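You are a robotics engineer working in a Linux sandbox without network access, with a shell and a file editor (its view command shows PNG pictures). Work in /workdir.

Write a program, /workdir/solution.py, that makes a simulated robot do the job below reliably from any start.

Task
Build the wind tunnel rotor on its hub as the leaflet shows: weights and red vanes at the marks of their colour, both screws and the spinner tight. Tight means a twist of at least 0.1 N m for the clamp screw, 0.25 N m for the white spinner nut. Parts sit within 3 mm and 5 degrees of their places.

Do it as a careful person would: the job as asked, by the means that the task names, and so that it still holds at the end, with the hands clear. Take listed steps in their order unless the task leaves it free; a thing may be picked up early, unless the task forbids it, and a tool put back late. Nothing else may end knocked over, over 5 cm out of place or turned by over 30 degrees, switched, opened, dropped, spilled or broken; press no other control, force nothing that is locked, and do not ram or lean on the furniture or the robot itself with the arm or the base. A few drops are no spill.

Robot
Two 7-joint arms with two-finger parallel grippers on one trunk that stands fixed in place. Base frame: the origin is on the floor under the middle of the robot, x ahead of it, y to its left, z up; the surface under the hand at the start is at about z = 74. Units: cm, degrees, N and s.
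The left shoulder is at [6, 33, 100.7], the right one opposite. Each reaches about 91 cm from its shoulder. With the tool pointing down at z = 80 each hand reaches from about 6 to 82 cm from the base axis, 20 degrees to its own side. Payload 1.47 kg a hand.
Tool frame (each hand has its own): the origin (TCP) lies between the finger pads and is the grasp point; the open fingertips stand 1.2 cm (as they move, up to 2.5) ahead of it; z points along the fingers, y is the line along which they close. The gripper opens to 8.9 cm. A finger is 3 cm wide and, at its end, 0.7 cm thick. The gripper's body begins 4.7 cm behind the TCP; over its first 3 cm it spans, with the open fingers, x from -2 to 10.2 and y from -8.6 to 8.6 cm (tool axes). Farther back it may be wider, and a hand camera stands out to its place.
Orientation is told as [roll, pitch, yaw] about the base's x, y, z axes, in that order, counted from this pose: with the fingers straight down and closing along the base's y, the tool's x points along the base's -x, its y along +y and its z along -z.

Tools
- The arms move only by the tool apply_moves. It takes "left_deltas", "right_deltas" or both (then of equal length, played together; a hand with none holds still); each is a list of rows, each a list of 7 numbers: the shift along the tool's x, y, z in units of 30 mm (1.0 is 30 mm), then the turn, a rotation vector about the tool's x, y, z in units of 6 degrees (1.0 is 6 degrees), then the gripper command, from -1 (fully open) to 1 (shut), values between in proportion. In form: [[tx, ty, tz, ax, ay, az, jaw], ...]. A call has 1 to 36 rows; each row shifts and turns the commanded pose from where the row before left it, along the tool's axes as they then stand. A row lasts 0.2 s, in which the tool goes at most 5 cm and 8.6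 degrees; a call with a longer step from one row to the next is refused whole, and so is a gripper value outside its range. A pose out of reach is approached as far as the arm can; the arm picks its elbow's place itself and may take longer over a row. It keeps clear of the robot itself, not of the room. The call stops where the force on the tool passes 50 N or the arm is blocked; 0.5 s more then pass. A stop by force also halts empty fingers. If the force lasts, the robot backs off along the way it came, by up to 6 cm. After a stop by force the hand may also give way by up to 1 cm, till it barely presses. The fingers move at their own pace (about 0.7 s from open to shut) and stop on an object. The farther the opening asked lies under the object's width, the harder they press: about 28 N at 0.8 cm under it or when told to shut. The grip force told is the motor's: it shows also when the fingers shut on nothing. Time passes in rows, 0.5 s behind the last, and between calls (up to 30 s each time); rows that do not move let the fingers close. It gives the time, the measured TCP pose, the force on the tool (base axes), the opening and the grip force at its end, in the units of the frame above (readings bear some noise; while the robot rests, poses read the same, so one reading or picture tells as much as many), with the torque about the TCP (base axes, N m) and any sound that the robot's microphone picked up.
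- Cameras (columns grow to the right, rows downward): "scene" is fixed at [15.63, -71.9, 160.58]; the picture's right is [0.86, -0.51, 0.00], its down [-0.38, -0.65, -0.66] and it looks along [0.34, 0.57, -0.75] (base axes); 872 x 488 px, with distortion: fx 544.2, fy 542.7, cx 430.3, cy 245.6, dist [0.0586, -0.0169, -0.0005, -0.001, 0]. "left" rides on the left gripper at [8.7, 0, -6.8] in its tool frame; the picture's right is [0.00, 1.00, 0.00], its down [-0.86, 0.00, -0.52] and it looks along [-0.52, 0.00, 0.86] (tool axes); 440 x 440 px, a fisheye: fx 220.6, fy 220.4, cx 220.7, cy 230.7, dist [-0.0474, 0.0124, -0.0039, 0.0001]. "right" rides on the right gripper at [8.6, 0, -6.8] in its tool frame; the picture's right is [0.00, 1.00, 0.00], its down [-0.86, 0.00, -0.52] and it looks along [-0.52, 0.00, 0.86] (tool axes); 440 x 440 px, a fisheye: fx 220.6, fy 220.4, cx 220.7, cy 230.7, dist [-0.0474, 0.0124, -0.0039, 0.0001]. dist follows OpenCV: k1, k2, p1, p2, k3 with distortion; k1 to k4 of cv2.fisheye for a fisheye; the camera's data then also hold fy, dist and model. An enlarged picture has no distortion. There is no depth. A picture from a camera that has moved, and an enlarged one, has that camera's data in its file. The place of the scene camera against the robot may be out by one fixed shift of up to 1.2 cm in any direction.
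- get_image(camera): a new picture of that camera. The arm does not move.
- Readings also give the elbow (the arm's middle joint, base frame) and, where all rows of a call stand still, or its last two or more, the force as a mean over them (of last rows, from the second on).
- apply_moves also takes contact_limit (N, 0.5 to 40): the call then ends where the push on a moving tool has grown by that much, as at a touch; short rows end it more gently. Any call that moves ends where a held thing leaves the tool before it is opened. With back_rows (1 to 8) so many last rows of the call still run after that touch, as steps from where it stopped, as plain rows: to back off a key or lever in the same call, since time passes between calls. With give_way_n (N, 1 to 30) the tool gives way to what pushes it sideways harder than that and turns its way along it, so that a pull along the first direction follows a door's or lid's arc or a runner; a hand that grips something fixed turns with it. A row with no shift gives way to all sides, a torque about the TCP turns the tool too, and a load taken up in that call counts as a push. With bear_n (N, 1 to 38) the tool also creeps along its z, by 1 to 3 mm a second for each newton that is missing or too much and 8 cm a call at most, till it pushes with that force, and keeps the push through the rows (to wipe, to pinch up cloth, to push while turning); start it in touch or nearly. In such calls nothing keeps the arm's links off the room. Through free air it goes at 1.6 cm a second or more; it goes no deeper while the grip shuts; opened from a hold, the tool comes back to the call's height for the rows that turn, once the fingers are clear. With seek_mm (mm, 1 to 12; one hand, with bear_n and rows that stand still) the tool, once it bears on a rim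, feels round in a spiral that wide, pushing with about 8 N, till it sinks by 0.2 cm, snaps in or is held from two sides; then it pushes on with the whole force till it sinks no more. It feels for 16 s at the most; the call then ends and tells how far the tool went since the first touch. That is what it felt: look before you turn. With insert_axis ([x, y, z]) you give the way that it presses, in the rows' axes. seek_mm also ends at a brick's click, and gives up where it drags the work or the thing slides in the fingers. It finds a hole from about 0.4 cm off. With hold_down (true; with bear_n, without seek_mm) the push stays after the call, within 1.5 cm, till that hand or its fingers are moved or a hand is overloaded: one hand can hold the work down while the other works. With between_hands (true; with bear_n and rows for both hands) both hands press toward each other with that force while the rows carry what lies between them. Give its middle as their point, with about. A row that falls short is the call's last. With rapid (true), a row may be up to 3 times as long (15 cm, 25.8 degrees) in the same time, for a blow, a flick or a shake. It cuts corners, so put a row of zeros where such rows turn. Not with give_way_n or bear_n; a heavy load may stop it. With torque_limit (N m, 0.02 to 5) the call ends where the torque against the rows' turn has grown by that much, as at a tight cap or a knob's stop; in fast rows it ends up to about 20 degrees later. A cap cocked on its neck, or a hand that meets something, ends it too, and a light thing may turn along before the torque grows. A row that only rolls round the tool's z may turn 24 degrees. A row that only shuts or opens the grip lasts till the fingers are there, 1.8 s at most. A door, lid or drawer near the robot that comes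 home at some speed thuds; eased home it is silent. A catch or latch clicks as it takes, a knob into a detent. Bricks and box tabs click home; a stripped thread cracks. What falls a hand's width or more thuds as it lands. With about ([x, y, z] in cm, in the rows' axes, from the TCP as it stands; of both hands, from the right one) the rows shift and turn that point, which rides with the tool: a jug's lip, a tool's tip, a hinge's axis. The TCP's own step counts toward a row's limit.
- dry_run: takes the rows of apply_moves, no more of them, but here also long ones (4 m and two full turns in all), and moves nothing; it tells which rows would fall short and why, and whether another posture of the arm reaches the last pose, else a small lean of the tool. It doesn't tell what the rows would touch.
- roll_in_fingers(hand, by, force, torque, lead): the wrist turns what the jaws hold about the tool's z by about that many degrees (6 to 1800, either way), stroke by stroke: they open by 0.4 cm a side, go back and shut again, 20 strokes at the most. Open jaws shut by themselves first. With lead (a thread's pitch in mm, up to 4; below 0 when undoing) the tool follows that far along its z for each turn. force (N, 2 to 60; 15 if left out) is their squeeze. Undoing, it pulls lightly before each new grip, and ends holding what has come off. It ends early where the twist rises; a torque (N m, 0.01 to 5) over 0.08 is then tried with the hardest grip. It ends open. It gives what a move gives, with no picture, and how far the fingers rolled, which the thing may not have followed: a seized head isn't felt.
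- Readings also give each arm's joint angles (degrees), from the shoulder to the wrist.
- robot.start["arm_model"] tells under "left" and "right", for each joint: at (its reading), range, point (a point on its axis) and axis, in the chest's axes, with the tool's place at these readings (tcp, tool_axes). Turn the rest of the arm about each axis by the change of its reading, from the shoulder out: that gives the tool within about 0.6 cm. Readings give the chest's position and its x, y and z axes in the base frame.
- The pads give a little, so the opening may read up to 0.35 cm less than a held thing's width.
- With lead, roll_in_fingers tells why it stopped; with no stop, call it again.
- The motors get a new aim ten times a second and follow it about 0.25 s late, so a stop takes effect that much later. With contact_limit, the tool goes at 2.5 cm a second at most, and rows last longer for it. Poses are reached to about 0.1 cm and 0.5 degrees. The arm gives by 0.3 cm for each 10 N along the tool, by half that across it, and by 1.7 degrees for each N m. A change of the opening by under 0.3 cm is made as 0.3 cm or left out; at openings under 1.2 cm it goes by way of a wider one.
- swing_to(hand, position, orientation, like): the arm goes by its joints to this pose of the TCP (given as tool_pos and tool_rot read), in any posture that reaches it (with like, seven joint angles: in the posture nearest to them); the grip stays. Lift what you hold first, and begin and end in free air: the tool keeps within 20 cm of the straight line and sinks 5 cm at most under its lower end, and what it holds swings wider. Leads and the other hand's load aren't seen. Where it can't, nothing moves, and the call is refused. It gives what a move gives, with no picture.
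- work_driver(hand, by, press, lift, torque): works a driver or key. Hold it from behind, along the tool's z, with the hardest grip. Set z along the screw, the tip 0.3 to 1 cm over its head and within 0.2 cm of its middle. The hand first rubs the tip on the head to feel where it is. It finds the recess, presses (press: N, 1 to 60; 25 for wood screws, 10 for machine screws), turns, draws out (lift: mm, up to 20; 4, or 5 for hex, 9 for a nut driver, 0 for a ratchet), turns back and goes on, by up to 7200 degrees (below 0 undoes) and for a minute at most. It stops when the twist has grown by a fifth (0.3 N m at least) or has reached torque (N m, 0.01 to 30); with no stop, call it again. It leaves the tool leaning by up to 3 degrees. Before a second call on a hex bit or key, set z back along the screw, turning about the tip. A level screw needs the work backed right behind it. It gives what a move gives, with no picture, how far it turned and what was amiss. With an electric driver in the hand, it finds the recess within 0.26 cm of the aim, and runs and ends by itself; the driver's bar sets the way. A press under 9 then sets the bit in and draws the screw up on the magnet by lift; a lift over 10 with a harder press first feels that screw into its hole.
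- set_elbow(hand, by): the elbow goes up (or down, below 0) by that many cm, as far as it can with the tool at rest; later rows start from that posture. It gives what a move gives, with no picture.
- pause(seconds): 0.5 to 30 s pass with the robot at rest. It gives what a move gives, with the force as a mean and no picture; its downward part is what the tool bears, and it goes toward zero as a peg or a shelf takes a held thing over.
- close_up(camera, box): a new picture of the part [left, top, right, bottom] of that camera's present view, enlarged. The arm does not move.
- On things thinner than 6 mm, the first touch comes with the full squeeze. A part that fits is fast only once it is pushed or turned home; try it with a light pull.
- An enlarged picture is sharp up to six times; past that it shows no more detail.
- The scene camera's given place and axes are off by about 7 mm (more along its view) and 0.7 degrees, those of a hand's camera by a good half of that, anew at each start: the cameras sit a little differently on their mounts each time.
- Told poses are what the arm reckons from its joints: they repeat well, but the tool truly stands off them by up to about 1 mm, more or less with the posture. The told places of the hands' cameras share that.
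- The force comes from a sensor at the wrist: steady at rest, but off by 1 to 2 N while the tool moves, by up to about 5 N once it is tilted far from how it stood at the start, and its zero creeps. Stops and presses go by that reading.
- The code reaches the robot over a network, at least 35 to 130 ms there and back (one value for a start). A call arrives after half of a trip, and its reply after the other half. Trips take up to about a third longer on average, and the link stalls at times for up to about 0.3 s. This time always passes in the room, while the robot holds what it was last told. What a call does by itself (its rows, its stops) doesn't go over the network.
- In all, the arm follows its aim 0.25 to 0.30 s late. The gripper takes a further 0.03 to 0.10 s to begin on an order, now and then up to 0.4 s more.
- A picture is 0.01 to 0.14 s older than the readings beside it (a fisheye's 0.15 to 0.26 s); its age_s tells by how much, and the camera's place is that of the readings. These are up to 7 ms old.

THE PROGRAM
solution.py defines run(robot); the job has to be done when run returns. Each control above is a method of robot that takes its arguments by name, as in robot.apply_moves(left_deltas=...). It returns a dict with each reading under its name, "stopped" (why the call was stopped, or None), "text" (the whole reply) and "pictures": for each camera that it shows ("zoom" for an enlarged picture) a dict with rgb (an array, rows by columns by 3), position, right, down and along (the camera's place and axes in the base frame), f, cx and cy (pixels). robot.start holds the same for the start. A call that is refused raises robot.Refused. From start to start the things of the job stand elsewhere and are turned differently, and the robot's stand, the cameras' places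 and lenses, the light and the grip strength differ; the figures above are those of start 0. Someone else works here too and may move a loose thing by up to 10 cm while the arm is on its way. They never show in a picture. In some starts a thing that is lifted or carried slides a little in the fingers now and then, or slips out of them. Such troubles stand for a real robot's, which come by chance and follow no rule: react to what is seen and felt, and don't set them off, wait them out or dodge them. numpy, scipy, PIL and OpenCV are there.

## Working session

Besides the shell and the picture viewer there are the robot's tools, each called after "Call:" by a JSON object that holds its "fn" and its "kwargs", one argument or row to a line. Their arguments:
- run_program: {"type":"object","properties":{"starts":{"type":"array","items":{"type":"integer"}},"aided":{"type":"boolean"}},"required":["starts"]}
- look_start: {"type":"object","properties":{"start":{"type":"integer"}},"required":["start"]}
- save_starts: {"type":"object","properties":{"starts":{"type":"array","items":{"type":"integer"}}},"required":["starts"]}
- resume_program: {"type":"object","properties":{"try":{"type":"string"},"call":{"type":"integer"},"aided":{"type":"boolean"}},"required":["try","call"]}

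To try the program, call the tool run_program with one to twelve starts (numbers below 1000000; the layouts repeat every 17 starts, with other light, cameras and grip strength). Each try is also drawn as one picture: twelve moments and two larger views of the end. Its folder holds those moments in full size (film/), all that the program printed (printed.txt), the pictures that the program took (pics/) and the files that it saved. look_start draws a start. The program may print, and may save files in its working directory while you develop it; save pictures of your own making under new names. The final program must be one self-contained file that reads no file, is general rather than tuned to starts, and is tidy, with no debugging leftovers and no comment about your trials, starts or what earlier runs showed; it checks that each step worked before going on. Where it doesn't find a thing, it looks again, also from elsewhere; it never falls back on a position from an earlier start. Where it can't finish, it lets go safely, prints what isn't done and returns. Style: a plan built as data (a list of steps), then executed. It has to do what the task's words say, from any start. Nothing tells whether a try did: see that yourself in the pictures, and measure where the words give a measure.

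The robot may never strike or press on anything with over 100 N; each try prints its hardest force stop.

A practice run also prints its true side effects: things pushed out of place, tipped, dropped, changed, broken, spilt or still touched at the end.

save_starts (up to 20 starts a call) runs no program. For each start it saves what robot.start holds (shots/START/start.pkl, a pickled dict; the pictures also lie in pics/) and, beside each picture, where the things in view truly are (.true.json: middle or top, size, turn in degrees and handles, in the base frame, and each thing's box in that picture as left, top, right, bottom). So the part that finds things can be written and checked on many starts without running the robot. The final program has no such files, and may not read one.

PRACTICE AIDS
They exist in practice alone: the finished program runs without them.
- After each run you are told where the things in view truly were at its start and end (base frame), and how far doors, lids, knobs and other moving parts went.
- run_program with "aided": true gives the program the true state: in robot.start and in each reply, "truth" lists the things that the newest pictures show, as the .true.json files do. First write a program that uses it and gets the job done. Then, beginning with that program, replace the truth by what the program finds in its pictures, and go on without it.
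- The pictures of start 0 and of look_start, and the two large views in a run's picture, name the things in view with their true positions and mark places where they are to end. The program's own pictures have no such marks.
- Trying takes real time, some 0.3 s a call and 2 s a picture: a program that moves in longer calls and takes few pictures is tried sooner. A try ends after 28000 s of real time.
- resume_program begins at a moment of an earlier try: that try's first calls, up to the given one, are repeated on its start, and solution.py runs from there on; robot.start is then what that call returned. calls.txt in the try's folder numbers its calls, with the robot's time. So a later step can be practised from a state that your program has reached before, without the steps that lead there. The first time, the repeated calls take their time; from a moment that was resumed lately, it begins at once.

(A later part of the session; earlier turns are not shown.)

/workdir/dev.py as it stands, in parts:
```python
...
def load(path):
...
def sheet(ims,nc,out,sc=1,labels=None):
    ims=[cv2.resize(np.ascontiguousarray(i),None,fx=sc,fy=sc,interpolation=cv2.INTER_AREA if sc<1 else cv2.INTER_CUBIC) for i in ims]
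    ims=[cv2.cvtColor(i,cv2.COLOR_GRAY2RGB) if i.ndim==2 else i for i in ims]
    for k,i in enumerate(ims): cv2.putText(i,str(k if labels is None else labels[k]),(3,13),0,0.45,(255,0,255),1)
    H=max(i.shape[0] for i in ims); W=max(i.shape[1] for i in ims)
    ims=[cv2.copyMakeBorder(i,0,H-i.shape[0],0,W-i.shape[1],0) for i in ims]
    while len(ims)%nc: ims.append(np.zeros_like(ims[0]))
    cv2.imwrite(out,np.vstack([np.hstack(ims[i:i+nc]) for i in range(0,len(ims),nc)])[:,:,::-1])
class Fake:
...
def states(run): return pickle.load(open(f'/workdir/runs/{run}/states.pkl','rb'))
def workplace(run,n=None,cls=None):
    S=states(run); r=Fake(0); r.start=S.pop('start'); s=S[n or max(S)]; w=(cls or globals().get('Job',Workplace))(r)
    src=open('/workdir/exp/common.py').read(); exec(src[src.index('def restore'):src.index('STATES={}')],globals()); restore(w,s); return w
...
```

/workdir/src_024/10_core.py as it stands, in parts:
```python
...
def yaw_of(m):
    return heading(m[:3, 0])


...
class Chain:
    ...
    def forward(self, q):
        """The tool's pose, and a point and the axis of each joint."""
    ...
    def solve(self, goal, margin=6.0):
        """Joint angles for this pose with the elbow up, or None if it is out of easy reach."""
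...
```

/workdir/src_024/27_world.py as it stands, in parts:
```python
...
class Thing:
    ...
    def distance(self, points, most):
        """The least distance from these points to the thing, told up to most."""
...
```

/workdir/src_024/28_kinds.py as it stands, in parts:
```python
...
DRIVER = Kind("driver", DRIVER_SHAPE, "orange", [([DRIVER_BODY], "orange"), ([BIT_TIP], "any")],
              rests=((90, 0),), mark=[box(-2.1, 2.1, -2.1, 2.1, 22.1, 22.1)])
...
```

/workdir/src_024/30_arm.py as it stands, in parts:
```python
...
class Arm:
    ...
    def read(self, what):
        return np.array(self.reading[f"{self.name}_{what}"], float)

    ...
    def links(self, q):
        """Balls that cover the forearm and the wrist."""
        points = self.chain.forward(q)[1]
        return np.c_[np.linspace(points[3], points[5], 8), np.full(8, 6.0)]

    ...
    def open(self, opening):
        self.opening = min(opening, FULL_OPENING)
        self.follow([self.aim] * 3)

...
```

```bash
cd /workdir && cat src/20_fit.py src/25_models.py; cat lg.sh ed.py
```

```text
# ------------------------------------------------------------------ shapes
# A shape is a list of convex pieces, each given by its corners.

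def box(x0, x1, y0, y1, z0, z1):
    return np.array(list(itertools.product((x0, x1), (y0, y1), (z0, z1))), float)


def soft_box(x0, x1, y0, y1, z0, z1, edge):
    """A box with rounded edges."""
    ball = np.array([unit(v) for v in itertools.product((-1, 0, 1), repeat=3) if any(v)])
    core = box(x0 + edge, x1 - edge, y0 + edge, y1 - edge, z0 + edge, z1 - edge)
    outward = np.sign(core - core.mean(0))
    return np.vstack([c + edge * ball[(ball * s >= 0).all(1)] for c, s in zip(core, outward)])


def lathe(*profile, sides=32):
    """A body of revolution about z, from (radius, z) pairs."""
    circle = np.array([ray(360 * k / sides) for k in range(sides)])
    return np.vstack([circle * r + z * EZ for r, z in profile])


def hull_of(pixels):
    return cv2.convexHull(pixels.astype(np.float32), returnPoints=False)[:, 0]


def depth_inside(polygon, pixels):
    """How far each pixel lies inside a convex polygon; below 0 outside."""
    edges = np.roll(polygon, -1, 0) - polygon
    out = np.c_[edges[:, 1], -edges[:, 0]] / np.maximum(np.linalg.norm(edges, axis=1), 1e-9)[:, None]
    return ((polygon * out).sum(1) - pixels @ out.T).min(1)


def silhouette(view, pieces, scale=1.0):
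    """The mask of these pieces (in the base frame) in a view."""
    mask = np.zeros(np.round(view.size[::-1] * scale).astype(int), np.uint8)
    for piece in pieces:
        pixels = np.clip((view.project(piece) + 0.5) * scale - 0.5, -4000, 4000)
        cv2.fillConvexPoly(mask, np.round(pixels[hull_of(pixels)] * 16).astype(np.int32), 1, shift=4)
    return mask


def placed(where, shape):
    return [put(where, piece) for piece in shape]


def outline(view, shape, where, spacing):
    """Points on a shape's outline (in its own frame) and their outward normals in the picture."""
    polygons, points, normals, owner = [], [], [], []
    for i, piece in enumerate(shape):
        pixels = view.project(put(where, piece))
        ring = hull_of(pixels)
        polygons.append(pixels[ring])
        ring = np.r_[ring, ring[0]]
        edges = np.diff(pixels[ring], axis=0)
        lengths = np.maximum(np.linalg.norm(edges, axis=1), 1e-9)
        way = np.r_[0, np.cumsum(lengths)]
        at = np.arange(spacing / 2, way[-1], max(spacing, way[-1] / 600))
        k = np.searchsorted(way, at) - 1
        share = ((at - way[k]) / lengths[k])[:, None]
        points.append(piece[ring[k]] * (1 - share) + piece[ring[k + 1]] * share)
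        normals.append(np.c_[edges[k, 1], -edges[k, 0]] / lengths[k, None])
        owner.append(np.full(len(k), i))
    points, normals, owner = np.vstack(points), np.vstack(normals), np.concatenate(owner)
    beside = view.project(put(where, points)) + 1.5 * normals
    free = np.ones(len(points), bool)
    for i, polygon in enumerate(polygons):
        if len(shape) > 1 and len(polygon) > 2:
            free &= (owner == i) | (depth_inside(polygon, beside) < 0)
    return points[free], normals[free]


def sample(image, pixels):
    pixels = np.asarray(pixels, np.float32)
    grid = pixels if pixels.ndim == 3 else pixels[None]
    values = cv2.remap(image, grid[..., 0], grid[..., 1], cv2.INTER_LINEAR,
                       borderMode=cv2.BORDER_REPLICATE)
    return values if pixels.ndim == 3 else values[0]


# ----------------------------------------------------------------- colours

def ramp(x, low, high):
    return np.clip((x - low) / (high - low), 0, 1)


def white_balance(views):
    """The gains that make the bench grey in these views of one camera."""
    colours = []
    for view in views:
        small = cv2.resize(view.rgb, (110, 110), interpolation=cv2.INTER_AREA).astype(np.float32)
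        grey = small.mean(-1)
        even = cv2.morphologyEx(grey, cv2.MORPH_GRADIENT, np.ones((5, 5))) < 0.1 * grey + 1
        colours.append(np.median(small[even & (grey > 0.65 * np.percentile(grey[even], 90))], 0))
    return np.median([c[1] / c for c in colours], 0).astype(np.float32)


# How much a pixel is of each colour, from its redness r and blueness b (logarithms of
# their ratio to green) and from its lightness against the bench's.
COLOURS = {
    "red": lambda r, b, light: ramp(r, 0.2, 0.75) * ramp(b + 0.3 * r, -0.12, 0.0),
    "orange": lambda r, b, light: ramp(r, 0.3, 0.52) * ramp(b + 0.3 * r, 0.0, -0.1),
    "green": lambda r, b, light: ramp(r, -0.1, -0.42) * ramp(b, 0.05, -0.05),
    "blue": lambda r, b, light: ramp(b - r, 0.3, 0.95),
    "yellow": lambda r, b, light: ramp(b + 1.7 * np.abs(r), -0.02, -0.2) * ramp(light, 0.1, 0.2),
    "wood": lambda r, b, light: (ramp(r - b, 0.1, 0.32) * ramp(r, 0.5, 0.38)
                                 * ramp(b + 1.7 * r, -0.2, -0.05) * ramp(b + 0.3 * r, 0.0, -0.05)),
    "steel": lambda r, b, light: ramp(b - r / 2, 0.025, 0.14) * ramp(b - r, 0.5, 0.35),
    "white": lambda r, b, light: ramp(b - r / 2, 0.02, 0.06) * ramp(b - r, 0.4, 0.3) * ramp(light, 0.45, 0.65),
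    "black": lambda r, b, light: (ramp(light - 1.5 * np.clip(b, 0, 0.12), 0.65, 0.25)
                                  * ramp(r - b, 0.3, 0.05) * ramp(b - r, 0.5, 0.3)),
    "vivid": lambda r, b, light: ramp(np.abs(r - b + 0.15), 0.1, 0.9),
    "not bench": lambda r, b, light: 1 - ramp(np.hypot(r, b), 0.11, 0.06) * ramp(light, 0.42, 0.6),
}


@functools.lru_cache(maxsize=3)
def tints(view):
    """A view's balanced picture, with the redness, blueness and lightness of each pixel."""
    rgb = cv2.GaussianBlur(view.rgb.astype(np.float32), (0, 0), 0.8) * view.balance
    r, g, b = cv2.split(cv2.log(rgb + 12))
    r, b, light = r - g, b - g, sum(cv2.split(rgb)) / 3
    bench = light[(r * r + b * b < 0.04 ** 2) & (light > 70) & (light < 240)]
    level = np.percentile(bench[::7], 60) if len(bench) > 3000 else 170.0
    return rgb, r, b, light / float(level)


@functools.lru_cache(maxsize=48)
def channel(view, name):
    """An image in which things of this colour are high.

    "any" keeps all three colours. "metal" is what glints or is darker than its surroundings.
    "print" is where thin dark lines lie close together on a light ground.
    """
    rgb, r, b, light = tints(view)

    def closed(image, cm, operation=cv2.MORPH_CLOSE):
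        side = 2 * max(2, int(cm / 2 * view.scale(view.at_height(view.size / 2, BENCH)))) + 1
        return cv2.morphologyEx(image, operation, np.ones((side, side)))
    if name == "any":
        return rgb / 200
    if name == "metal":
        return np.maximum(ramp(light / (closed(light, 2) + 0.01), 0.85, 0.6), COLOURS["white"](r, b, light))
    if name == "print":
        ground = closed(light, 0.5)
        lines = ramp(light / (ground + 0.01), 0.94, 0.88) * ramp(ground, 0.45, 0.6) * ramp(np.hypot(r, b), 0.16, 0.1)
        return closed(closed(lines, 5), 5, cv2.MORPH_OPEN)
    return COLOURS[name](r, b, light).astype(np.float32)


# ---------------------------------------------------------- fitting shapes

def edge_strength(view, colour, pixels, normals, offsets):
    """How sharply the colour falls off along each normal, at each offset."""
    profile = sample(channel(view, colour), pixels[:, None] + normals[:, None] * offsets[None, :, None])
    slope = -ndimage.gaussian_filter1d(profile, 1.6, axis=1, order=1) * 8
    return np.linalg.norm(slope, axis=2) if slope.ndim == 3 else slope


def visible_outline(view, shape, where, fingers, hide):
    spacing = float(np.clip(0.12 * view.scale(where[:3, 3]), 3, 6))
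    points, normals = outline(view, shape, where, spacing)
    pixels = view.project(put(where, points))
    keep = view.shows(pixels, 3)
    if keep.any():
        keep &= sample(fingers, pixels) == 0
        for thing in hide:
            keep &= ~thing.hides(put(where, points), view.eye)
    return points[keep], pixels[keep], normals[keep]


def best_shift(view, traces, reach):
    """The shift in the picture, within reach pixels, at which these outlines meet most edges."""
    step = max(1.0, reach / 22)
    line = np.arange(-reach, reach + step / 2, step)
    shifts = np.stack(np.meshgrid(line, line), -1).reshape(-1, 2)
    total = np.zeros(len(shifts))
    thin = max(1, sum(len(t[2]) for t in traces) // 150)
    for colour, _, pixels, normals in traces:
        image = cv2.GaussianBlur(channel(view, colour), (0, 0), step * 0.6)
        at = pixels[::thin, None] + shifts[None]
        across = normals[::thin, None] * (1 + step * 0.7)
        fall = sample(image, at - across) - sample(image, at + across)
        fall = np.linalg.norm(fall, axis=2) if fall.ndim == 3 else fall
        total += np.tanh(np.maximum(fall, 0) / 0.2).sum(0)
    return shifts[np.argmax(total * (1 - 0.1 * (shifts ** 2).sum(1) / reach ** 2))]


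def find_edges(view, colour, pixels, normals, reach):
    """The nearest clear edge along each normal, and whether there is one."""
    offsets = np.arange(-reach - 3, reach + 3.1, 0.5)
    strength = edge_strength(view, colour, pixels, normals, offsets)
    before, here, after = strength[:, 4:-6], strength[:, 5:-5], strength[:, 6:-4]
    offsets = offsets[5:-5]
    merit = np.where((here >= before) & (here >= after), np.sqrt(np.maximum(here, 0)), 0)
    k = np.argmax(merit * np.exp(-0.6 * (offsets / reach) ** 2), 1)
    i = np.arange(len(k))
    bend = np.minimum(before[i, k] - 2 * here[i, k] + after[i, k], -1e-6)
    offset = offsets[k] + 0.25 * np.clip((before[i, k] - after[i, k]) / bend, -1, 1)
    return pixels + normals * offset[:, None], merit[i, k] ** 2 > 0.055


def fit(views, features, guess, freedom, reach=0.3, search=0.0, hide=(), axes=None, arm=None):
    """Moves a model till its outlines lie on the edges in the views.

    features: (shape, colour) pairs. freedom: how far the guess may be off along and about
    the axes (the base's unless given). hide: things that may stand in the way.
    With arm, the mount of its camera is corrected as well.
    Returns the pose and the share of the outline that was found.
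    """
    axes = np.eye(3) if axes is None else axes
    spread = np.r_[freedom, (0.5, 0.5, 0.7, 0.5, 0.5, 0.5) if arm else np.zeros(6)]
    free = np.flatnonzero(spread)
    x = np.zeros(12)
    if arm:
        x[6:] = np.r_[arm.fix[:3, 3], rotv(arm.fix)]
    masks = [cv2.dilate(silhouette(v, v.fingers), np.ones((7, 7), np.uint8)) for v in views]

    def unpack(x):
        where = pose(guess[:3, 3] + axes @ x[:3], rotm(axes @ x[3:6]) @ guess[:3, :3])
        return where, pose(x[6:9], rotm(x[9:]))

    def misses(x, matches):
        where, fix = unpack(x)
        return np.concatenate([
            ((v.project(put(where, points), v.told @ fix if arm else None) - edges) * normals).sum(1) / scale
            for v, scale, points, edges, normals in matches])

    stages = ([search] if search else []) + [reach, reach * 0.7, reach * 0.45, reach * 0.3, 0.06]
    for stage, span in enumerate(stages):
        where, matches, count = unpack(x)[0], [], 0
        for view, mask in zip(views, masks):
            scale = view.scale(where[:3, 3])
            traces = [(colour, *visible_outline(view, shape, where, mask, hide)) for shape, colour in features]
            traces = [t for t in traces if len(t[1])]
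            searching = search and stage == 0 and traces
            offset = best_shift(view, traces, span * scale) if searching else None
            for colour, points, pixels, normals in traces:
                count += len(points)
                if searching:
                    matches.append((view, scale, points, pixels + offset, normals))
                else:
                    edges, ok = find_edges(view, colour, pixels, normals, max(span * scale, 2.0))
                    matches.append((view, scale, points[ok], edges[ok], normals[ok]))
        if sum(len(m[2]) for m in matches) < 6:
            return guess, 0.0
        noise = np.concatenate([np.full(len(m[2]), max(span / 4, 0.025, 0.6 / m[1])) for m in matches])
        for _ in range(3):
            miss = misses(x, matches)
            jac = np.array([(misses(x + 1e-3 * np.eye(12)[k], matches) - miss) / 1e-3 for k in free])
            weight = 0.2 / (noise ** 2 + miss ** 2)
            prior = 1 / spread[free] ** 2
            if len(free):
                x[free] -= np.linalg.solve((jac * weight) @ jac.T + np.diag(prior),
                                           jac @ (weight * miss) + prior * x[free])
        if arm:
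            arm.fix = unpack(x)[1]
            for view in views:
                view.correct(arm.fix)
    return unpack(x)[0], float((np.abs(misses(x, matches)) < 2.4 * noise).sum() / count)


# ------------------------------------------------------------------ models

BENCH = 74.0
FULL_OPENING = 8.87


def tip_of(opening):
    """How far the fingertips stand ahead of the TCP."""
    return math.sqrt(5.47 ** 2 - (opening / 2 - 0.85) ** 2) - 2.93


def finger_pieces(opening):
    """Both fingers with their links, in the tool's frame."""
    t, y = tip_of(opening), opening / 2
    one = [box(-1.55, 1.55, y, y + 0.7, t - 4.0, t),
           box(-0.8, 0.8, y, y + 1.35, t - 4.6, t - 0.9),
           np.vstack([box(-1.45, 1.45, y + 0.3, y + 1.7, t - 4.1, t - 4.1),
                      box(-1.45, 1.45, 0.75 * y + 0.3, y + 2.0, -4.7, -4.7),
                      box(-0.8, 0.8, y + 2, 5.35 + 0.74 * y, -4.7 - 0.55 * y, -3.5 - 0.7 * y)])]
    return one + [piece * (1, -1, 1) for piece in one]


PALM = box(-2.3, 2.4, -5.1, 5.1, -8, -4.7)
HAND_BODY = [np.vstack([box(-2.3, 2.3, -5.1, 5.1, -4.7, -4.7), box(-3.8, 3.8, -4.8, 4.8, -15, -15)]),
             box(-5.8, -3.0, -2.2, 2.2, -12, -8),
             np.vstack([box(7.3, 11, -1.3, 1.3, -9.9, -6.4), box(3, 4, -0.6, 0.6, -13, -11.5)]),
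             lathe((4.6, -15), (5.0, -28), sides=8)]

HUB_HEIGHT = 6.6
BOLT_CIRCLE, SOCKET_CIRCLE, SWEEP = 3.6, 6.8, 16.6
SHAFT_TOP, POST_HEIGHT = 7.9, 1.4
SHAFT = [lathe((0.77, 0), (0.77, 6.35), (0.5, 6.55)), lathe((0.5, 6.5), (0.5, SHAFT_TOP))]
POST = lathe((0.62, 0), (0.62, POST_HEIGHT), sides=12)
HUB_BODY = lathe((8.4, -2.4), (8.4, 0), sides=48)
HUB_RINGS = [ray(22.5 + 90 * k, BOLT_CIRCLE) for k in range(4)]
RED_MARKS = [box(s * 5.51, s * 8.1, u * 0.757, u * 1.542, 0, 0) for s in (1, -1) for u in (1, -1)]
HUB_MARKS = [([lathe((1.234, 0)) + p for p in HUB_RINGS], "vivid"), (RED_MARKS, "red")]


def blade_pieces():
    stations = ((1.2, 0.5, 0.45), (1.78, 0.62, 0.42), (2.47, 0.9, 0.33), (3.8, 1.91, 0.3),
                (4.84, 1.92, 0.3), (8.36, 1.64, 0.17), (9.29, 1.39, 0.13), (9.81, 0.92, 0.08))
    a = np.radians(np.arange(0, 360, 22.5))
    cuts = [put(shift(x, 0, 0.7) @ turn(x=blade_twist(x)), np.c_[0 * a, c * np.cos(a), t * np.sin(a)])
            for x, c, t in stations]
    return [np.vstack(cuts[:2]), np.vstack(cuts[1:3]), np.vstack(cuts[2:])]


def blade_twist(x):
    return 38.3 - 2.76 * (x - 1.3)


# A vane's origin is under the middle of its root block; x runs to the tip.
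BLOCK = soft_box(-1.2, 1.2, -0.9, 0.9, 0, 1.38, 0.07)
TENON = np.vstack([box(-0.9, 0.9, -0.5, 0.5, -1.66, 0), box(-0.75, 0.75, -0.35, 0.35, -1.81, 0)])
BLADE = blade_pieces()
VANE = [BLOCK, TENON, *BLADE]

# Round parts have their origin in the middle of their foot.
WEIGHT = [lathe((0.6, 0), (0.7, 0.1), (0.7, 2.7), (0.6, 2.8))]
PIN = [lathe((0.45, 0), (0.6, 0.18), (0.6, 4.22), (0.45, 4.4))]
SHANK, HEAD = 1.0, 0.55
SCREW = [lathe((0.22, 0), (0.29, 0.08), (0.29, SHANK)),
         lathe((0.5, SHANK), (0.54, SHANK + 0.05), (0.54, SHANK + HEAD - 0.15), (0.42, SHANK + HEAD))]
DISC_THICKNESS = 0.32
DISC = [lathe((7.8, 0), (7.8, DISC_THICKNESS), sides=64), lathe((1.9, DISC_THICKNESS), (1.9, 2.0), (1.8, 2.1))]
YELLOW_RING = [lathe((2.6, 0), (2.7, 0.1), (2.7, 1.7), (2.6, 1.8))]
GREEN_RING = [lathe((2.6, 0), (2.7, 0.1), (2.7, 1.2), (2.6, 1.3))]
SPINNER = [lathe((2.7, 0), (2.7, 1.6)),
           lathe((2.6, 1.6), (2.3, 3.0), (1.8, 4.1), (1.0, 5.1), (0.15, 5.6))]

TRAY_HEIGHT = 1.5
TRAY = [soft_box(-8.4, 8.4, -4.2, 4.2, 0, TRAY_HEIGHT, 0.05)]
RACK_HEIGHT = 2.6
RACK = [soft_box(-1.7, 1.7, -16.8, 16.8, 0, RACK_HEIGHT, 0.05), box(1.7, 8.0, -16.8, 16.8, 0, 0.4)]
RACK_SLOTS = [shift(0, 4.2 * (k - 3.5), RACK_HEIGHT) for k in range(8)]
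STAND_HEIGHT = 7.0
STAND = [box(-3.4, 3.4, -5.2, 5.2, 0, STAND_HEIGHT)]

# The driver's origin is the tip of its bit.
DRIVER_BODY = soft_box(-2.1, 2.1, -2.1, 2.1, 11.4, 22.1, 0.5)
BIT_TIP = lathe((0.04, 0), (0.28, 0.75), (0.28, 2.0))
DRIVER_SHAPE = [DRIVER_BODY, BIT_TIP, lathe((0.32, 2.0), (0.32, 8.6), sides=12),
                lathe((0.55, 8.6), (1.45, 9.5), (1.45, 11.4), sides=12), box(-3.15, 3.15, -0.4, 0.4, 10.0, 10.8)]
IN_STAND = shift(z=0.5)
#!/bin/bash
# lg.sh RUN from to [all]
python3 - "$@" <<'PY'
import sys,re
run,a,b=sys.argv[1],int(sys.argv[2]),int(sys.argv[3]); al=len(sys.argv)>4
for l in open(f'/workdir/runs/{run}/log.txt'):
    m=re.match(r'\[(\d+) \d+s r\d+ (p\d+)\]|   #(\d+)',l)
    n=int(m.group(1) or m.group(3)) if m else n
    if not a<=n<=b: continue
    if l[0]=='[':
        s=(f'{n} {m.group(2)}'+l[m.end():] if m else l).replace('np.float64','')
        if not al and re.search(r' (reach -?0\.[01]|width)',s): continue
        print(re.sub(' +',' ',s.strip())[:200])
    elif al: l=re.sub(r'stopped in row (\d+) \(\w+ hand\): the force on the tool changed.*?as the tool got.*?(\||$)',r'touch@\1 ',l); print(re.sub(' +',' ',re.sub(r'(left|right) joints allow.*?\]|q\[.*?\]|T\[.*?\]|apply |[{}\',]','',l.rstrip()) if sys.argv[4]=='a' else l.rstrip())[:260])
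PY
def sub(f,a,b,n=1):
    import glob
    f=glob.glob('/workdir/src/%s_*'%f)[0] if isinstance(f,int) else f
    s=open(f).read(); assert a in s,(f,a); open(f,'w').write(s.replace(a,b) if n==0 else s.replace(a,b,n))
def cut(f,a,b,new):
    """replaces from a up to (not including) b"""
    import glob
    f=glob.glob('/workdir/src/%s_*'%f)[0] if isinstance(f,int) else f
    s=open(f).read(); i=s.index(a); j=s.index(b,i+1) if b else len(s); open(f,'w').write(s[:i]+new+s[j:])
```

```bash
cd /workdir && ls runs | tail -20; du -sh runs; df -h . | tail -1; nproc; free -m; ./lg.sh 024_start13 488 503 a | cut -c1-260
```

```text
021_start2
021_start3
021_start5
021_start6
021_start7
021_start8
022_start1
023_start1
024_start1
024_start11
024_start13
024_start14
024_start15
024_start16
024_start2
024_start3
024_start5
024_start6
024_start7
024_start8
2.5G	runs
/dev/vda        252G  4.1G   78G   5% /
2
               total        used        free      shared  buff/cache   available
Mem:            3984         331        3386          13         512        3653
Swap:              0           0           0
 #488 r 1 p[84.79 -36.01 89.05] r[-28.9 7.6 150.1] F[0.8 -0.2 0.0] w8.89 g0.0 
 #490 r 11 p[81.85 -30.26 90.77] r[-0.2 14.9 -178.1] F[0.6 0.0 0.0] w8.89 g0.1 
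 #491 r 1 p[81.85 -30.27 90.77] r[-0.2 14.9 -178.1] F[0.6 0.0 0.1] w8.89 g0.1 
 #493 r 13 p[84.19 -24.2 88.9] r[30.1 0.1 -133.2] F[0.8 -0.3 0.2] w8.89 g0.1 
 #494 r 1 p[84.19 -24.2 88.9] r[30.1 0.1 -133.2] F[0.8 -0.2 0.2] w8.89 g0.2 
495 p100 examined black vane [ 89.7 -30.07 75.19] [-0.02 -0.04 0. ] 75.52 0.72
495 p100 route black vane [ 89.68 -30.11 75.19] [('right', 3.2, 4.1), ('left', 1.8, 0), ('right', 1.8, 2.1)]
 #496 r 13 p[82.98 -34.75 84.24] r[-15.7 22.2 -169.5] F[0.7 0.0 0.1] w4.41 g0.0 
497 p101 sight black vane [ 0.01 -0.01] 0.11 0.86
 #498 r 18 contact_limit: 4.0 p[85.23 -32.12 77.49] r[-15.6 22.4 -169.5] F[0.6 0.1 0.2] w4.41 g0.0 | the right forearm leant on something up to 18 N
498 p101 reach -0.04 [-0.05 -0.1 0.04]
499 p102 sight black vane [-0.06 0.02] 0.15 0.80
 #500 r 3 p[85.24 -32.13 77.53] r[-15.6 22.4 -169.5] F[0.6 0.2 0.3] w3.18 g27.3 
500 p102 width 3.18 3.20
 #501 r 5 contact_limit: 25 p[85.26 -32.2 78.99] r[-15.6 22.4 -169.5] F[0.6 -0.2 -0.2] w3.18 g28.3 
 #502 r 30 p[42.89 -1.93 96.29] r[-0.3 -80.3 90.4] F[0.5 -0.2 0.0] w3.18 g28.2 
 #503 l 29 p[41.22 10.39 98.18] r[-80.1 0.0 0.0] F[-0.2 -0.5 -0.2] w2.8 g0.0 
```

```bash
cd /workdir && grep -c "leant" runs/02[0-4]*/log.txt | grep -v ":0"; grep -h "leant" runs/02[0-4]*/log.txt | cut -c1-330 | head -20; echo; grep -ho "| .*" runs/024*/log.txt | sed -E 's/[0-9.-]+/N/g' | sort | uniq -c | sort -rn | cut -c1-250 | head -40
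```

```text
runs/024_start13/log.txt:1
runs/024_start7/log.txt:4
   #498 apply r 18 {'contact_limit': 4.0} p[85.23, -32.12, 77.49] r[-15.6, 22.4, -169.5] F[0.6, 0.1, 0.2] T[-0.03, 0.11, 0.06] w4.41 g0.0 q[-9, 79, 17, 31, 6, 55, -25]  right joints allow a turn about the tool's z of: [200.0, -160.0] | the right forearm leant on something, up to 18 N
   #586 apply r 13 {} p[74.94, -38.44, 84.51] r[42.7, -3.6, -87.3] F[-0.2, 0.5, -0.5] T[-0.08, -0.09, -0.01] w1.43 g0.1 q[-14, 37, 4, 107, -39, -8, -65]  right joints allow a turn about the tool's z of: [340.0, -140.0] | the right forearm leant on something, up to 32 N | hardest press of base, trunk or arm so far: 31 N
   #587 apply r 2 {} p[75.21, -38.51, 84.66] r[43.1, -3.7, -87.4] F[0.7, 0.7, -0.6] T[-0.12, -0.03, -0.04] w1.43 g0.1 q[-13, 37, 3, 107, -39, -8, -64] stopped in row 2 (right hand): the arm was blocked (forearm on something outside); the commanded pose is now the measured one right joints allow a turn about the tool's z of: [340
   #588 apply r 1 {'contact_limit': 1} p[75.42, -38.34, 84.71] r[43.3, -3.8, -87.5] F[-0.1, 0.4, -0.1] T[-0.07, -0.04, -0.01] w1.43 g0.1 q[-12, 37, 2, 106, -39, -8, -64]  right joints allow a turn about the tool's z of: [340.0, -140.0] | the right forearm leant on something, up to 16 N | hardest press of base, trunk or arm so fa
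   #589 apply r 36 {} p[74.07, -38.17, 82.54] r[-40.6, 2.8, 93.0] F[-0.1, 0.3, 0.0] T[-0.06, -0.02, 0.0] w1.43 g0.1 q[-7, 37, 9, 107, 46, -7, 37]  right joints allow a turn about the tool's z of: [160.0, -320.0] | the right forearm leant on something, up to 12 N | hardest press of base, trunk or arm so far: 56 N | stops so far: 

    345 | stopped in row N (right hand): the force on the tool changed by as much as was asked; the commanded pose now lies on the row's line, as far along as the tool got
    288 | hardest press of base, trunk or arm so far: N N | stops so far: N
    258 | stops so far: N
    172 | stopped in row N (left hand): the force on the tool changed by as much as was asked; the commanded pose now lies on the row's line, as far along as the tool got
     25 | the right tool went since the first touch: [N, N, N] | stopped in row N (right hand): it sank and bears again, or is held from two sides; the commanded pose is now the measured one
     25 | stops so far: N | stopped in row N (right hand): the force on the tool changed by as much as was asked; the commanded pose now lies on the row's line, as far along as the tool got
     17 | the left tool went since the first touch: [N, N, N] | stopped in row N (left hand): it sank and bears again, or is held from two sides; the commanded pose is now the measured one
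     13 | hardest press of base, trunk or arm so far: N N | stops so far: N | stopped in row N (left hand): the force on the tool changed by as much as was asked; the commanded pose now lies on the row's line, as far along as the tool got
     11 | strokes: N
     11 | stops so far: N | stopped in row N (left hand): the force on the tool changed by as much as was asked; the commanded pose now lies on the row's line, as far along as the tool got
     10 | turned: N | stopped: the twist has grown
      7 | hardest press of base, trunk or arm so far: N N | stops so far: N | stopped in row N (right hand): the force on the tool changed by as much as was asked; the commanded pose now lies on the row's line, as far along as the tool got
      5 | strokes: N | stopped: the twist at the wrist rose to the torque asked for
      4 | stopped in row N (right hand): the held thing left the tool; the commanded pose is now the measured one
      3 | the right tool went since the first touch: [N, N, N]
      3 | heard: thud | stopped in row N (right hand): the held thing left the tool; the commanded pose is now the measured one
      2 | the right tool went since the first touch: [N, N, N] | stops so far: N | stopped in row N (right hand): it sank and bears again, or is held from two sides; the commanded pose is now the measured one
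      2 | the right forearm leant on something, up to N N | hardest press of base, trunk or arm so far: N N | stops so far: N
      2 | the left tool went since the first touch: [N, N, N]
      2 | stops so far: N | turned: N | stopped: the twist has grown
      2 | stops so far: N | fingers rolled: N | strokes: N
      2 | hardest press of base, trunk or arm so far: N N | stops so far: N | turned: N | stopped: the twist has grown
      2 | fingers rolled: N | strokes: N | stopped: the twist at the wrist rose to the torque asked for
      2 | fingers rolled: N | strokes: N
      1 | the right tool went since the first touch: [N, N, N] | stops so far: N
      1 | the right tool went since the first touch: [N, N, N] | hardest press of base, trunk or arm so far: N N | stops so far: N | stopped in row N (right hand): it sank and bears again, or is held from two sides; the commanded pose is now the meas
      1 | the right forearm leant on something, up to N N | hardest press of base, trunk or arm so far: N N | stops so far: N | stopped in row N (right hand): the arm was blocked (forearm on something outside); the commanded pose is now the measured 
      1 | the right forearm leant on something, up to N N | hardest press of base, trunk or arm so far: N N
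      1 | the right forearm leant on something, up to N N
      1 | the left tool went since the first touch: [N, N, N] | stops so far: N | stopped in row N (left hand): it sank and bears again, or is held from two sides; the commanded pose is now the measured one
      1 | the left tool went since the first touch: [N, N, N] | hardest press of base, trunk or arm so far: N N | stops so far: N | stopped in row N (left hand): it sank and bears again, or is held from two sides; the commanded pose is now the measur
      1 | the left tool went since the first touch: [N, N, N] | hardest press of base, trunk or arm so far: N N | stops so far: N
      1 | stops so far: N | stopped in row N (left hand): the held thing left the tool; the commanded pose is now the measured one
      1 | stops so far: N | fingers rolled: N | strokes: N | stopped: the twist at the wrist rose to the torque asked for
      1 | right joints allow a turn about the tool's z of: [N, N] | stops so far: N | stopped in row N (left hand): the arm was blocked (arm near the other arm); the commanded pose is now the measured one
      1 | right joints allow a turn about the tool's z of: [N, N]
      1 | heard: thud, thud, thud, thud
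      1 | heard: thud | stopped in row N (left hand): the held thing left the tool; the commanded pose is now the measured one
```

```bash
cd /workdir && ./lg.sh 024_start13 496 502 f | cut -c1-260;  ./lg.sh 024_start7 583 590 f | cut -c1-330; python3 - <<'E'
import pickle
s=pickle.load(open('/workdir/shots/0/start.pkl','rb'))
print(s['arm_model']['right'])
E
```

```text
 #496 apply r 13 {} p[82.98, -34.75, 84.24] r[-15.7, 22.2, -169.5] F[0.7, 0.0, 0.1] T[-0.02, 0.11, 0.06] w4.41 g0.0 q[-15, 62, 18, 52, 8, 52, -26] right joints allow a turn about the tool's z of: [210.0, -160.0]
497 p101 sight black vane [ 0.01 -0.01] 0.11 0.86
 #498 apply r 18 {'contact_limit': 4.0} p[85.23, -32.12, 77.49] r[-15.6, 22.4, -169.5] F[0.6, 0.1, 0.2] T[-0.03, 0.11, 0.06] w4.41 g0.0 q[-9, 79, 17, 31, 6, 55, -25] right joints allow a turn about the tool's z of: [200.0, -160.0] | the right forearm leant on 
498 p101 reach -0.04 [-0.05 -0.1 0.04]
499 p102 sight black vane [-0.06 0.02] 0.15 0.80
 #500 apply r 3 {} p[85.24, -32.13, 77.53] r[-15.6, 22.4, -169.5] F[0.6, 0.2, 0.3] T[-0.02, 0.12, 0.06] w3.18 g27.3 q[-9, 79, 17, 31, 6, 55, -25] right joints allow a turn about the tool's z of: [200.0, -160.0]
500 p102 width 3.18 3.20
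 #501 apply r 5 {'contact_limit': 25} p[85.26, -32.2, 78.99] r[-15.6, 22.4, -169.5] F[0.6, -0.2, -0.2] T[-0.01, 0.11, 0.07] w3.18 g28.3 q[-9, 77, 17, 32, 6, 56, -24] right joints allow a turn about the tool's z of: [200.0, -160.0]
 #502 apply r 30 {} p[42.89, -1.93, 96.29] r[-0.3, -80.3, 90.4] F[0.5, -0.2, 0.0] T[-0.1, 0.03, 0.05] w3.18 g28.2 q[-19, 4, 33, 141, 94, 72, 36] right joints allow a turn about the tool's z of: [130.0, -210.0]
 #583 apply r 21 {} p[77.42, -33.4, 89.8] r[14.4, -3.9, -123.7] F[0.2, 0.3, 0.2] T[-0.06, -0.01, 0.02] w8.89 g0.0 q[-4, 48, 13, 62, -24, 63, -44] right joints allow a turn about the tool's z of: [240.0, -140.0]
 #584 apply r 1 {} p[77.42, -33.4, 89.8] r[14.4, -3.9, -123.8] F[0.2, 0.3, 0.2] T[-0.06, -0.01, 0.02] w8.89 g0.1 q[-4, 48, 13, 62, -24, 63, -44] right joints allow a turn about the tool's z of: [240.0, -140.0]
585 p123 examined black vane [ 80.17 -37.2 75.19] [-0.02 -0.02 0. ] 75.52 0.83
585 p123 route black vane [ 80.15 -37.23 75.19] [('right', 0.5, 2.5), ('left', 1.8, 2.1)]
 #586 apply r 13 {} p[74.94, -38.44, 84.51] r[42.7, -3.6, -87.3] F[-0.2, 0.5, -0.5] T[-0.08, -0.09, -0.01] w1.43 g0.1 q[-14, 37, 4, 107, -39, -8, -65] right joints allow a turn about the tool's z of: [340.0, -140.0] | the right forearm leant on something, up t
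 #587 apply r 2 {} p[75.21, -38.51, 84.66] r[43.1, -3.7, -87.4] F[0.7, 0.7, -0.6] T[-0.12, -0.03, -0.04] w1.43 g0.1 q[-13, 37, 3, 107, -39, -8, -64] stopped in row 2 (right hand): the arm was blocked (forearm on something outside); the commanded pose is now th
 #588 apply r 1 {'contact_limit': 1} p[75.42, -38.34, 84.71] r[43.3, -3.8, -87.5] F[-0.1, 0.4, -0.1] T[-0.07, -0.04, -0.01] w1.43 g0.1 q[-12, 37, 2, 106, -39, -8, -64] right joints allow a turn about the tool's z of: [340.0, -140.0] | the right forearm leant o
588 p123 TROUBLE fit black vane 6 the right arm met something on its way
588 p123 STEP fit black vane 6
588 p123 route black vane [ 80.15 -37.23 75.19] [('right', 0.5, 2.5), ('left', 1.8, (3.1))]
 #589 apply r 36 {} p[74.07, -38.17, 82.54] r[-40.6, 2.8, 93.0] F[-0.1, 0.3, 0.0] T[-0.06, -0.02, 0.0] w1.43 g0.1 q[-7, 37, 9, 107, 46, -7, 37] right joints allow a turn about the tool's z of: [160.0, -320.0] | the right forearm leant on something, up to 12 N 
 #590 apply r 2 {} p[74.32, -38.26, 82.91] r[-41.0, 3.2, 93.0] F[-0.3, 0.8, -0.1] T[-0.12, -0.06, -0.04] w1.43 g0.1 q[-7, 37, 9, 107, 46, -7, 37] right joints allow a turn about the tool's z of: [160.0, -320.0] | hardest press of base, trunk or arm so far: 56 
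{'at': [37.06, -8.71, 3.46, 109.96, 0.53, 78.71, -139.61], 'range': [[-175.0, 175.0], [-116.0, 118.0], [-175.0, 175.0], [-3.0, 181.0], [-175.0, 175.0], [-95.0, 178.0], [-175.0, 175.0]], 'point': [[6.0, -33.0, 0.0], [6.0, -33.0, 0.0], [2.46, -35.67, 28.96], [6.4, -32.3, 29.76], [33.1, -9.5, 30.66], [33.1, -9.5, 30.66], [38.89, -4.58, 20.97]], 'axis': [[0.0, 0.0, 1.0], [-0.6027, 0.798, 0.0], [-0.1209, -0.0913, 0.9885], [-0.6492, 0.7606, -0.0091], [0.7471, 0.6353, -0.1954], [-0.6478, 0.7618, 0.0], [0.0004, 0.0003, -1.0]], 'slides': [False, False, False, False, False, False, False], 'tcp': [38.9, -4.57, 5.99], 'tool_axes': [[-1.0, 0.0002, -0.0004], [0.0002, 1.0, 0.0003], [0.0004, 0.0003, -1.0]]}
```

```bash
cd /workdir && for d in runs/02[0-4]*; do l=$(grep -m1 "hardest press" $d/log.txt 2>/dev/null| cut -c1-300); [ -n "$l" ] && echo $d $l; done; cat > t20.py <<'E'
exec(open('/workdir/dev.py').read())
for run,n,qs in (('024_start13',486,[[-15,62,18,52,8,52,-26],[-9,79,17,31,6,55,-25]]),('024_start7',None,[[-4,48,13,62,-24,63,-44],[-14,37,4,107,-39,-8,-65],[-12,37,2,106,-39,-8,-64],[-7,37,9,107,46,-7,37]])):
    S=states(run); k=min(k for k in S if k!='start'); w=workplace(run,k); arm=w.arms[1]
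    d=[t for t in w.things if t.kind is DRIVER][0]; print(run,d.where[:3,3],yaw_of(d.where),arm.chain.shoulder)
    for q in qs:
        q=np.array(q,float); T,P,A=arm.chain.forward(q); q2=arm.chain.solve(T)
        print(q,d.distance(arm.links(q),30),'| planned',None if q2 is None else (q2.round(),d.distance(arm.links(q2),30)))
        print(P[[3,5,6]].round(1).tolist())
E
python3 t20.py; ls runs/024_start7 runs/024_start7/film
```

```text
runs/024_start7 #586 apply r 13 {} p[74.94, -38.44, 84.51] r[42.7, -3.6, -87.3] F[-0.2, 0.5, -0.5] T[-0.08, -0.09, -0.01] w1.43 g0.1 q[-14, 37, 4, 107, -39, -8, -65] right joints allow a turn about the tool's z of: [340.0, -140.0] | the right forearm leant on something, up to 32 N | hardest press of base, trunk
024_start13 [ 71.281 -47.562  74.5  ] 47.442317135084515 [  6.013 -32.999 100.7  ]
[-15.  62.  18.  52.   8.  52. -26.] 2.9631154564609155 | planned (array([ -8.,  61.,   4.,  51.,  23.,  54., -32.]), 3.5016438775755887)
[[33.7, -38.7, 110.0], [68.2, -40.9, 104.2], [78.3, -39.6, 97.2]]
[ -9.  79.  17.  31.   6.  55. -25.] 0.25136062320580876 | planned (array([ -5.,  79.,   4.,  30.,  21.,  56., -29.]), 0.6571050092005031)
[[35.6, -36.1, 101.4], [70.4, -38.4, 97.4], [80.5, -36.9, 90.5]]
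024_start7 [ 58.969 -47.32   74.5  ] 8.282400318438988 [  6.003 -33.001 100.71 ]
[ -4.  48.  13.  62. -24.  63. -44.] 14.936142823558804 | planned (array([  4.,  47.,  -2.,  63., -12.,  61., -49.]), 15.197341564566763)
[[31.2, -33.6, 116.5], [65.9, -30.0, 112.6], [75.0, -30.0, 104.2]]
[-14.  37.   4. 107. -39.  -8. -65.] -0.7778422359059647 | planned (array([ -12.,   36.,    8.,  110.,    3.,   -9., -104.]), 3.5390687587367893)
[[27.3, -37.9, 121.0], [53.4, -41.9, 97.9], [64.9, -38.3, 95.2]]
[-12.  37.   2. 106. -39.  -8. -64.] -0.7164533461179374 | planned (array([  -9.,   36.,    6.,  109.,    2.,   -9., -102.]), 3.41400067061889)
[[27.4, -37.4, 121.0], [53.8, -41.7, 98.3], [65.3, -38.1, 95.7]]
[ -7.  37.   9. 107.  46.  -7.  37.] 7.157740307835896 | planned (array([-11.,  36.,   7., 111.,   3.,  -8.,  77.]), 3.6737094730607076)
[[27.7, -34.8, 121.0], [54.2, -32.6, 98.1], [64.3, -38.5, 94.1]]
runs/024_start7:
calls.txt
film
film.png
log.txt
pics
printed.txt
shots.pkl
solution.py
states.pkl

runs/024_start7/film:
00_0s.png
01_57s.png
02_129s.png
03_221s.png
04_384s.png
05_610s.png
06_835s.png
07_1103s.png
08_1368s.png
09_1702s.png
10_2096s.png
11_2518s.png
```

View /workdir/runs/024_start7/film.png

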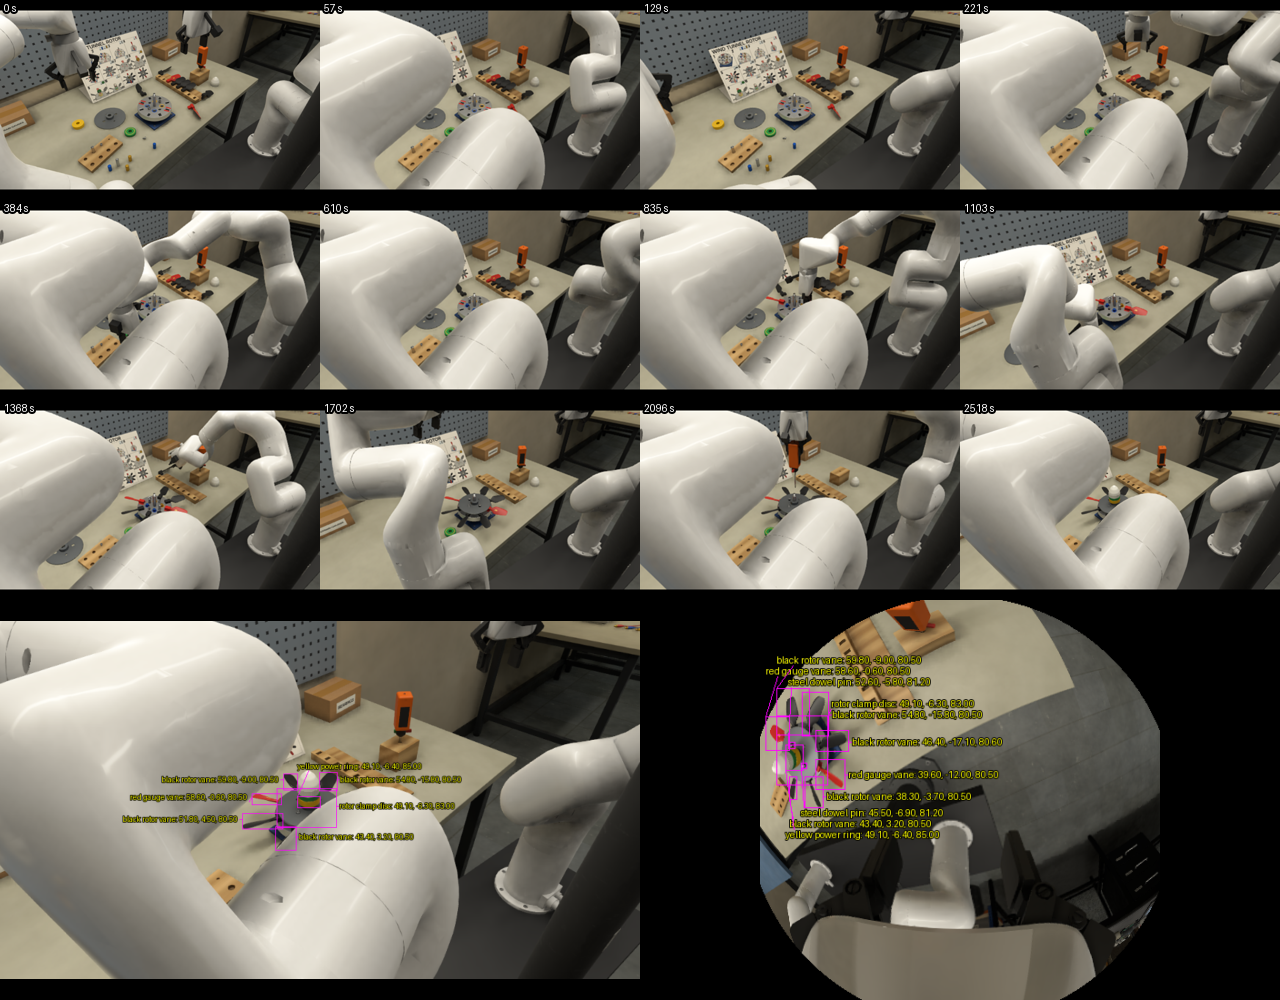

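```bash
cd /workdir && cat > t21.py <<'E'
exec(open('/workdir/dev.py').read())
ims=[]
for n in range(17):
    r=Fake(n); p=r.start['pictures']['scene']; ims.append(p['rgb']); print(n,np.round(p['position']),np.round(r.start['right_joint angles']),np.round(r.start['left_joint angles']))
sheet(ims,4,'v/a.png',0.45)
E
python3 t21.py
```

```text
0 [ 16. -72. 161.] [  37.   -9.    4.  110.    0.   79. -140.] [  52.  -35.  -18.  114.  -10.  100. -144.]
1 [  30. -122.  171.] [  83.  -50.  -42.  120.  -32.  100. -134.] [  38.  -14.   -0.  108.   -0.   86. -143.]
2 [-19.  58. 147.] [  40.    1.    6.   90.   -0.   89. -134.] [-65. -40.  43. 114.  26.  97. 153.]
3 [ 11. -76. 160.] [  61.  -31.  -23.  119.  -12.   89. -139.] [  63.  -26.  -23.  106.  -10.   98. -139.]
4 [  3.  64. 206.] [  89.  -34.  -51.  116.  -26.   87. -135.] [  40.  -26.  -18.  118.   -8.   87. -156.]
5 [  14. -102.  178.] [  58.  -19.  -19.  105.   -6.   93. -140.] [  49.  -20.  -13.  109.   -4.   90. -143.]
6 [ 38.  59. 167.] [  65.  -33.  -26.  119.  -14.   92. -137.] [  65.  -29.  -25.  116.  -12.   90. -138.]
7 [-15.  37. 146.] [  65.  -27.  -25.  112.  -11.   93. -138.] [ 106.  -39.  -70.  105.  -36.   91. -139.]
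8 [ 45.  94. 177.] [-63. -15.  44. 112.  11.  80. 158.] [  28.    8.   12.   87.   -2.   85. -140.]
9 [   9. -109.  174.] [  67.  -27.  -26.  106.  -11.   98. -138.] [  54.  -20.  -17.  103.   -6.   96. -142.]
10 [ 33.  72. 159.] [  58.  -27.  -21.  120.  -10.   86. -140.] [  94.  -34.  -50.  104.  -26.   99. -135.]
11 [ 15. -69. 148.] [  61.  -30.  -23.  119.  -12.   88. -139.] [  92.  -30.  -54.  115.  -24.   84. -135.]
12 [ 18.  49. 207.] [  62.  -44.  -33.  122.  -22.   97. -146.] [  34.   -9.    4.   96.    1.   93. -142.]
13 [ 10. -77. 157.] [  58.  -22.  -19.  110.   -7.   90. -140.] [  92.  -34.  -48.  102.  -25.  101. -136.]
14 [ 33.  69. 145.] [  80.  -47.  -44.  116.  -31.  100. -140.] [  44.  -12.   -6.   96.   -1.   96. -142.]
15 [ 16. -74. 166.] [  63.  -26.  -24.  108.  -10.   96. -139.] [  92.  -32.  -49.   99.  -24.  102. -137.]
16 [ 30. -64. 164.] [  46.  -13.   -8.   96.   -2.   96. -142.] [  63.  -32.  -24.  110.  -12.  100. -139.]
```

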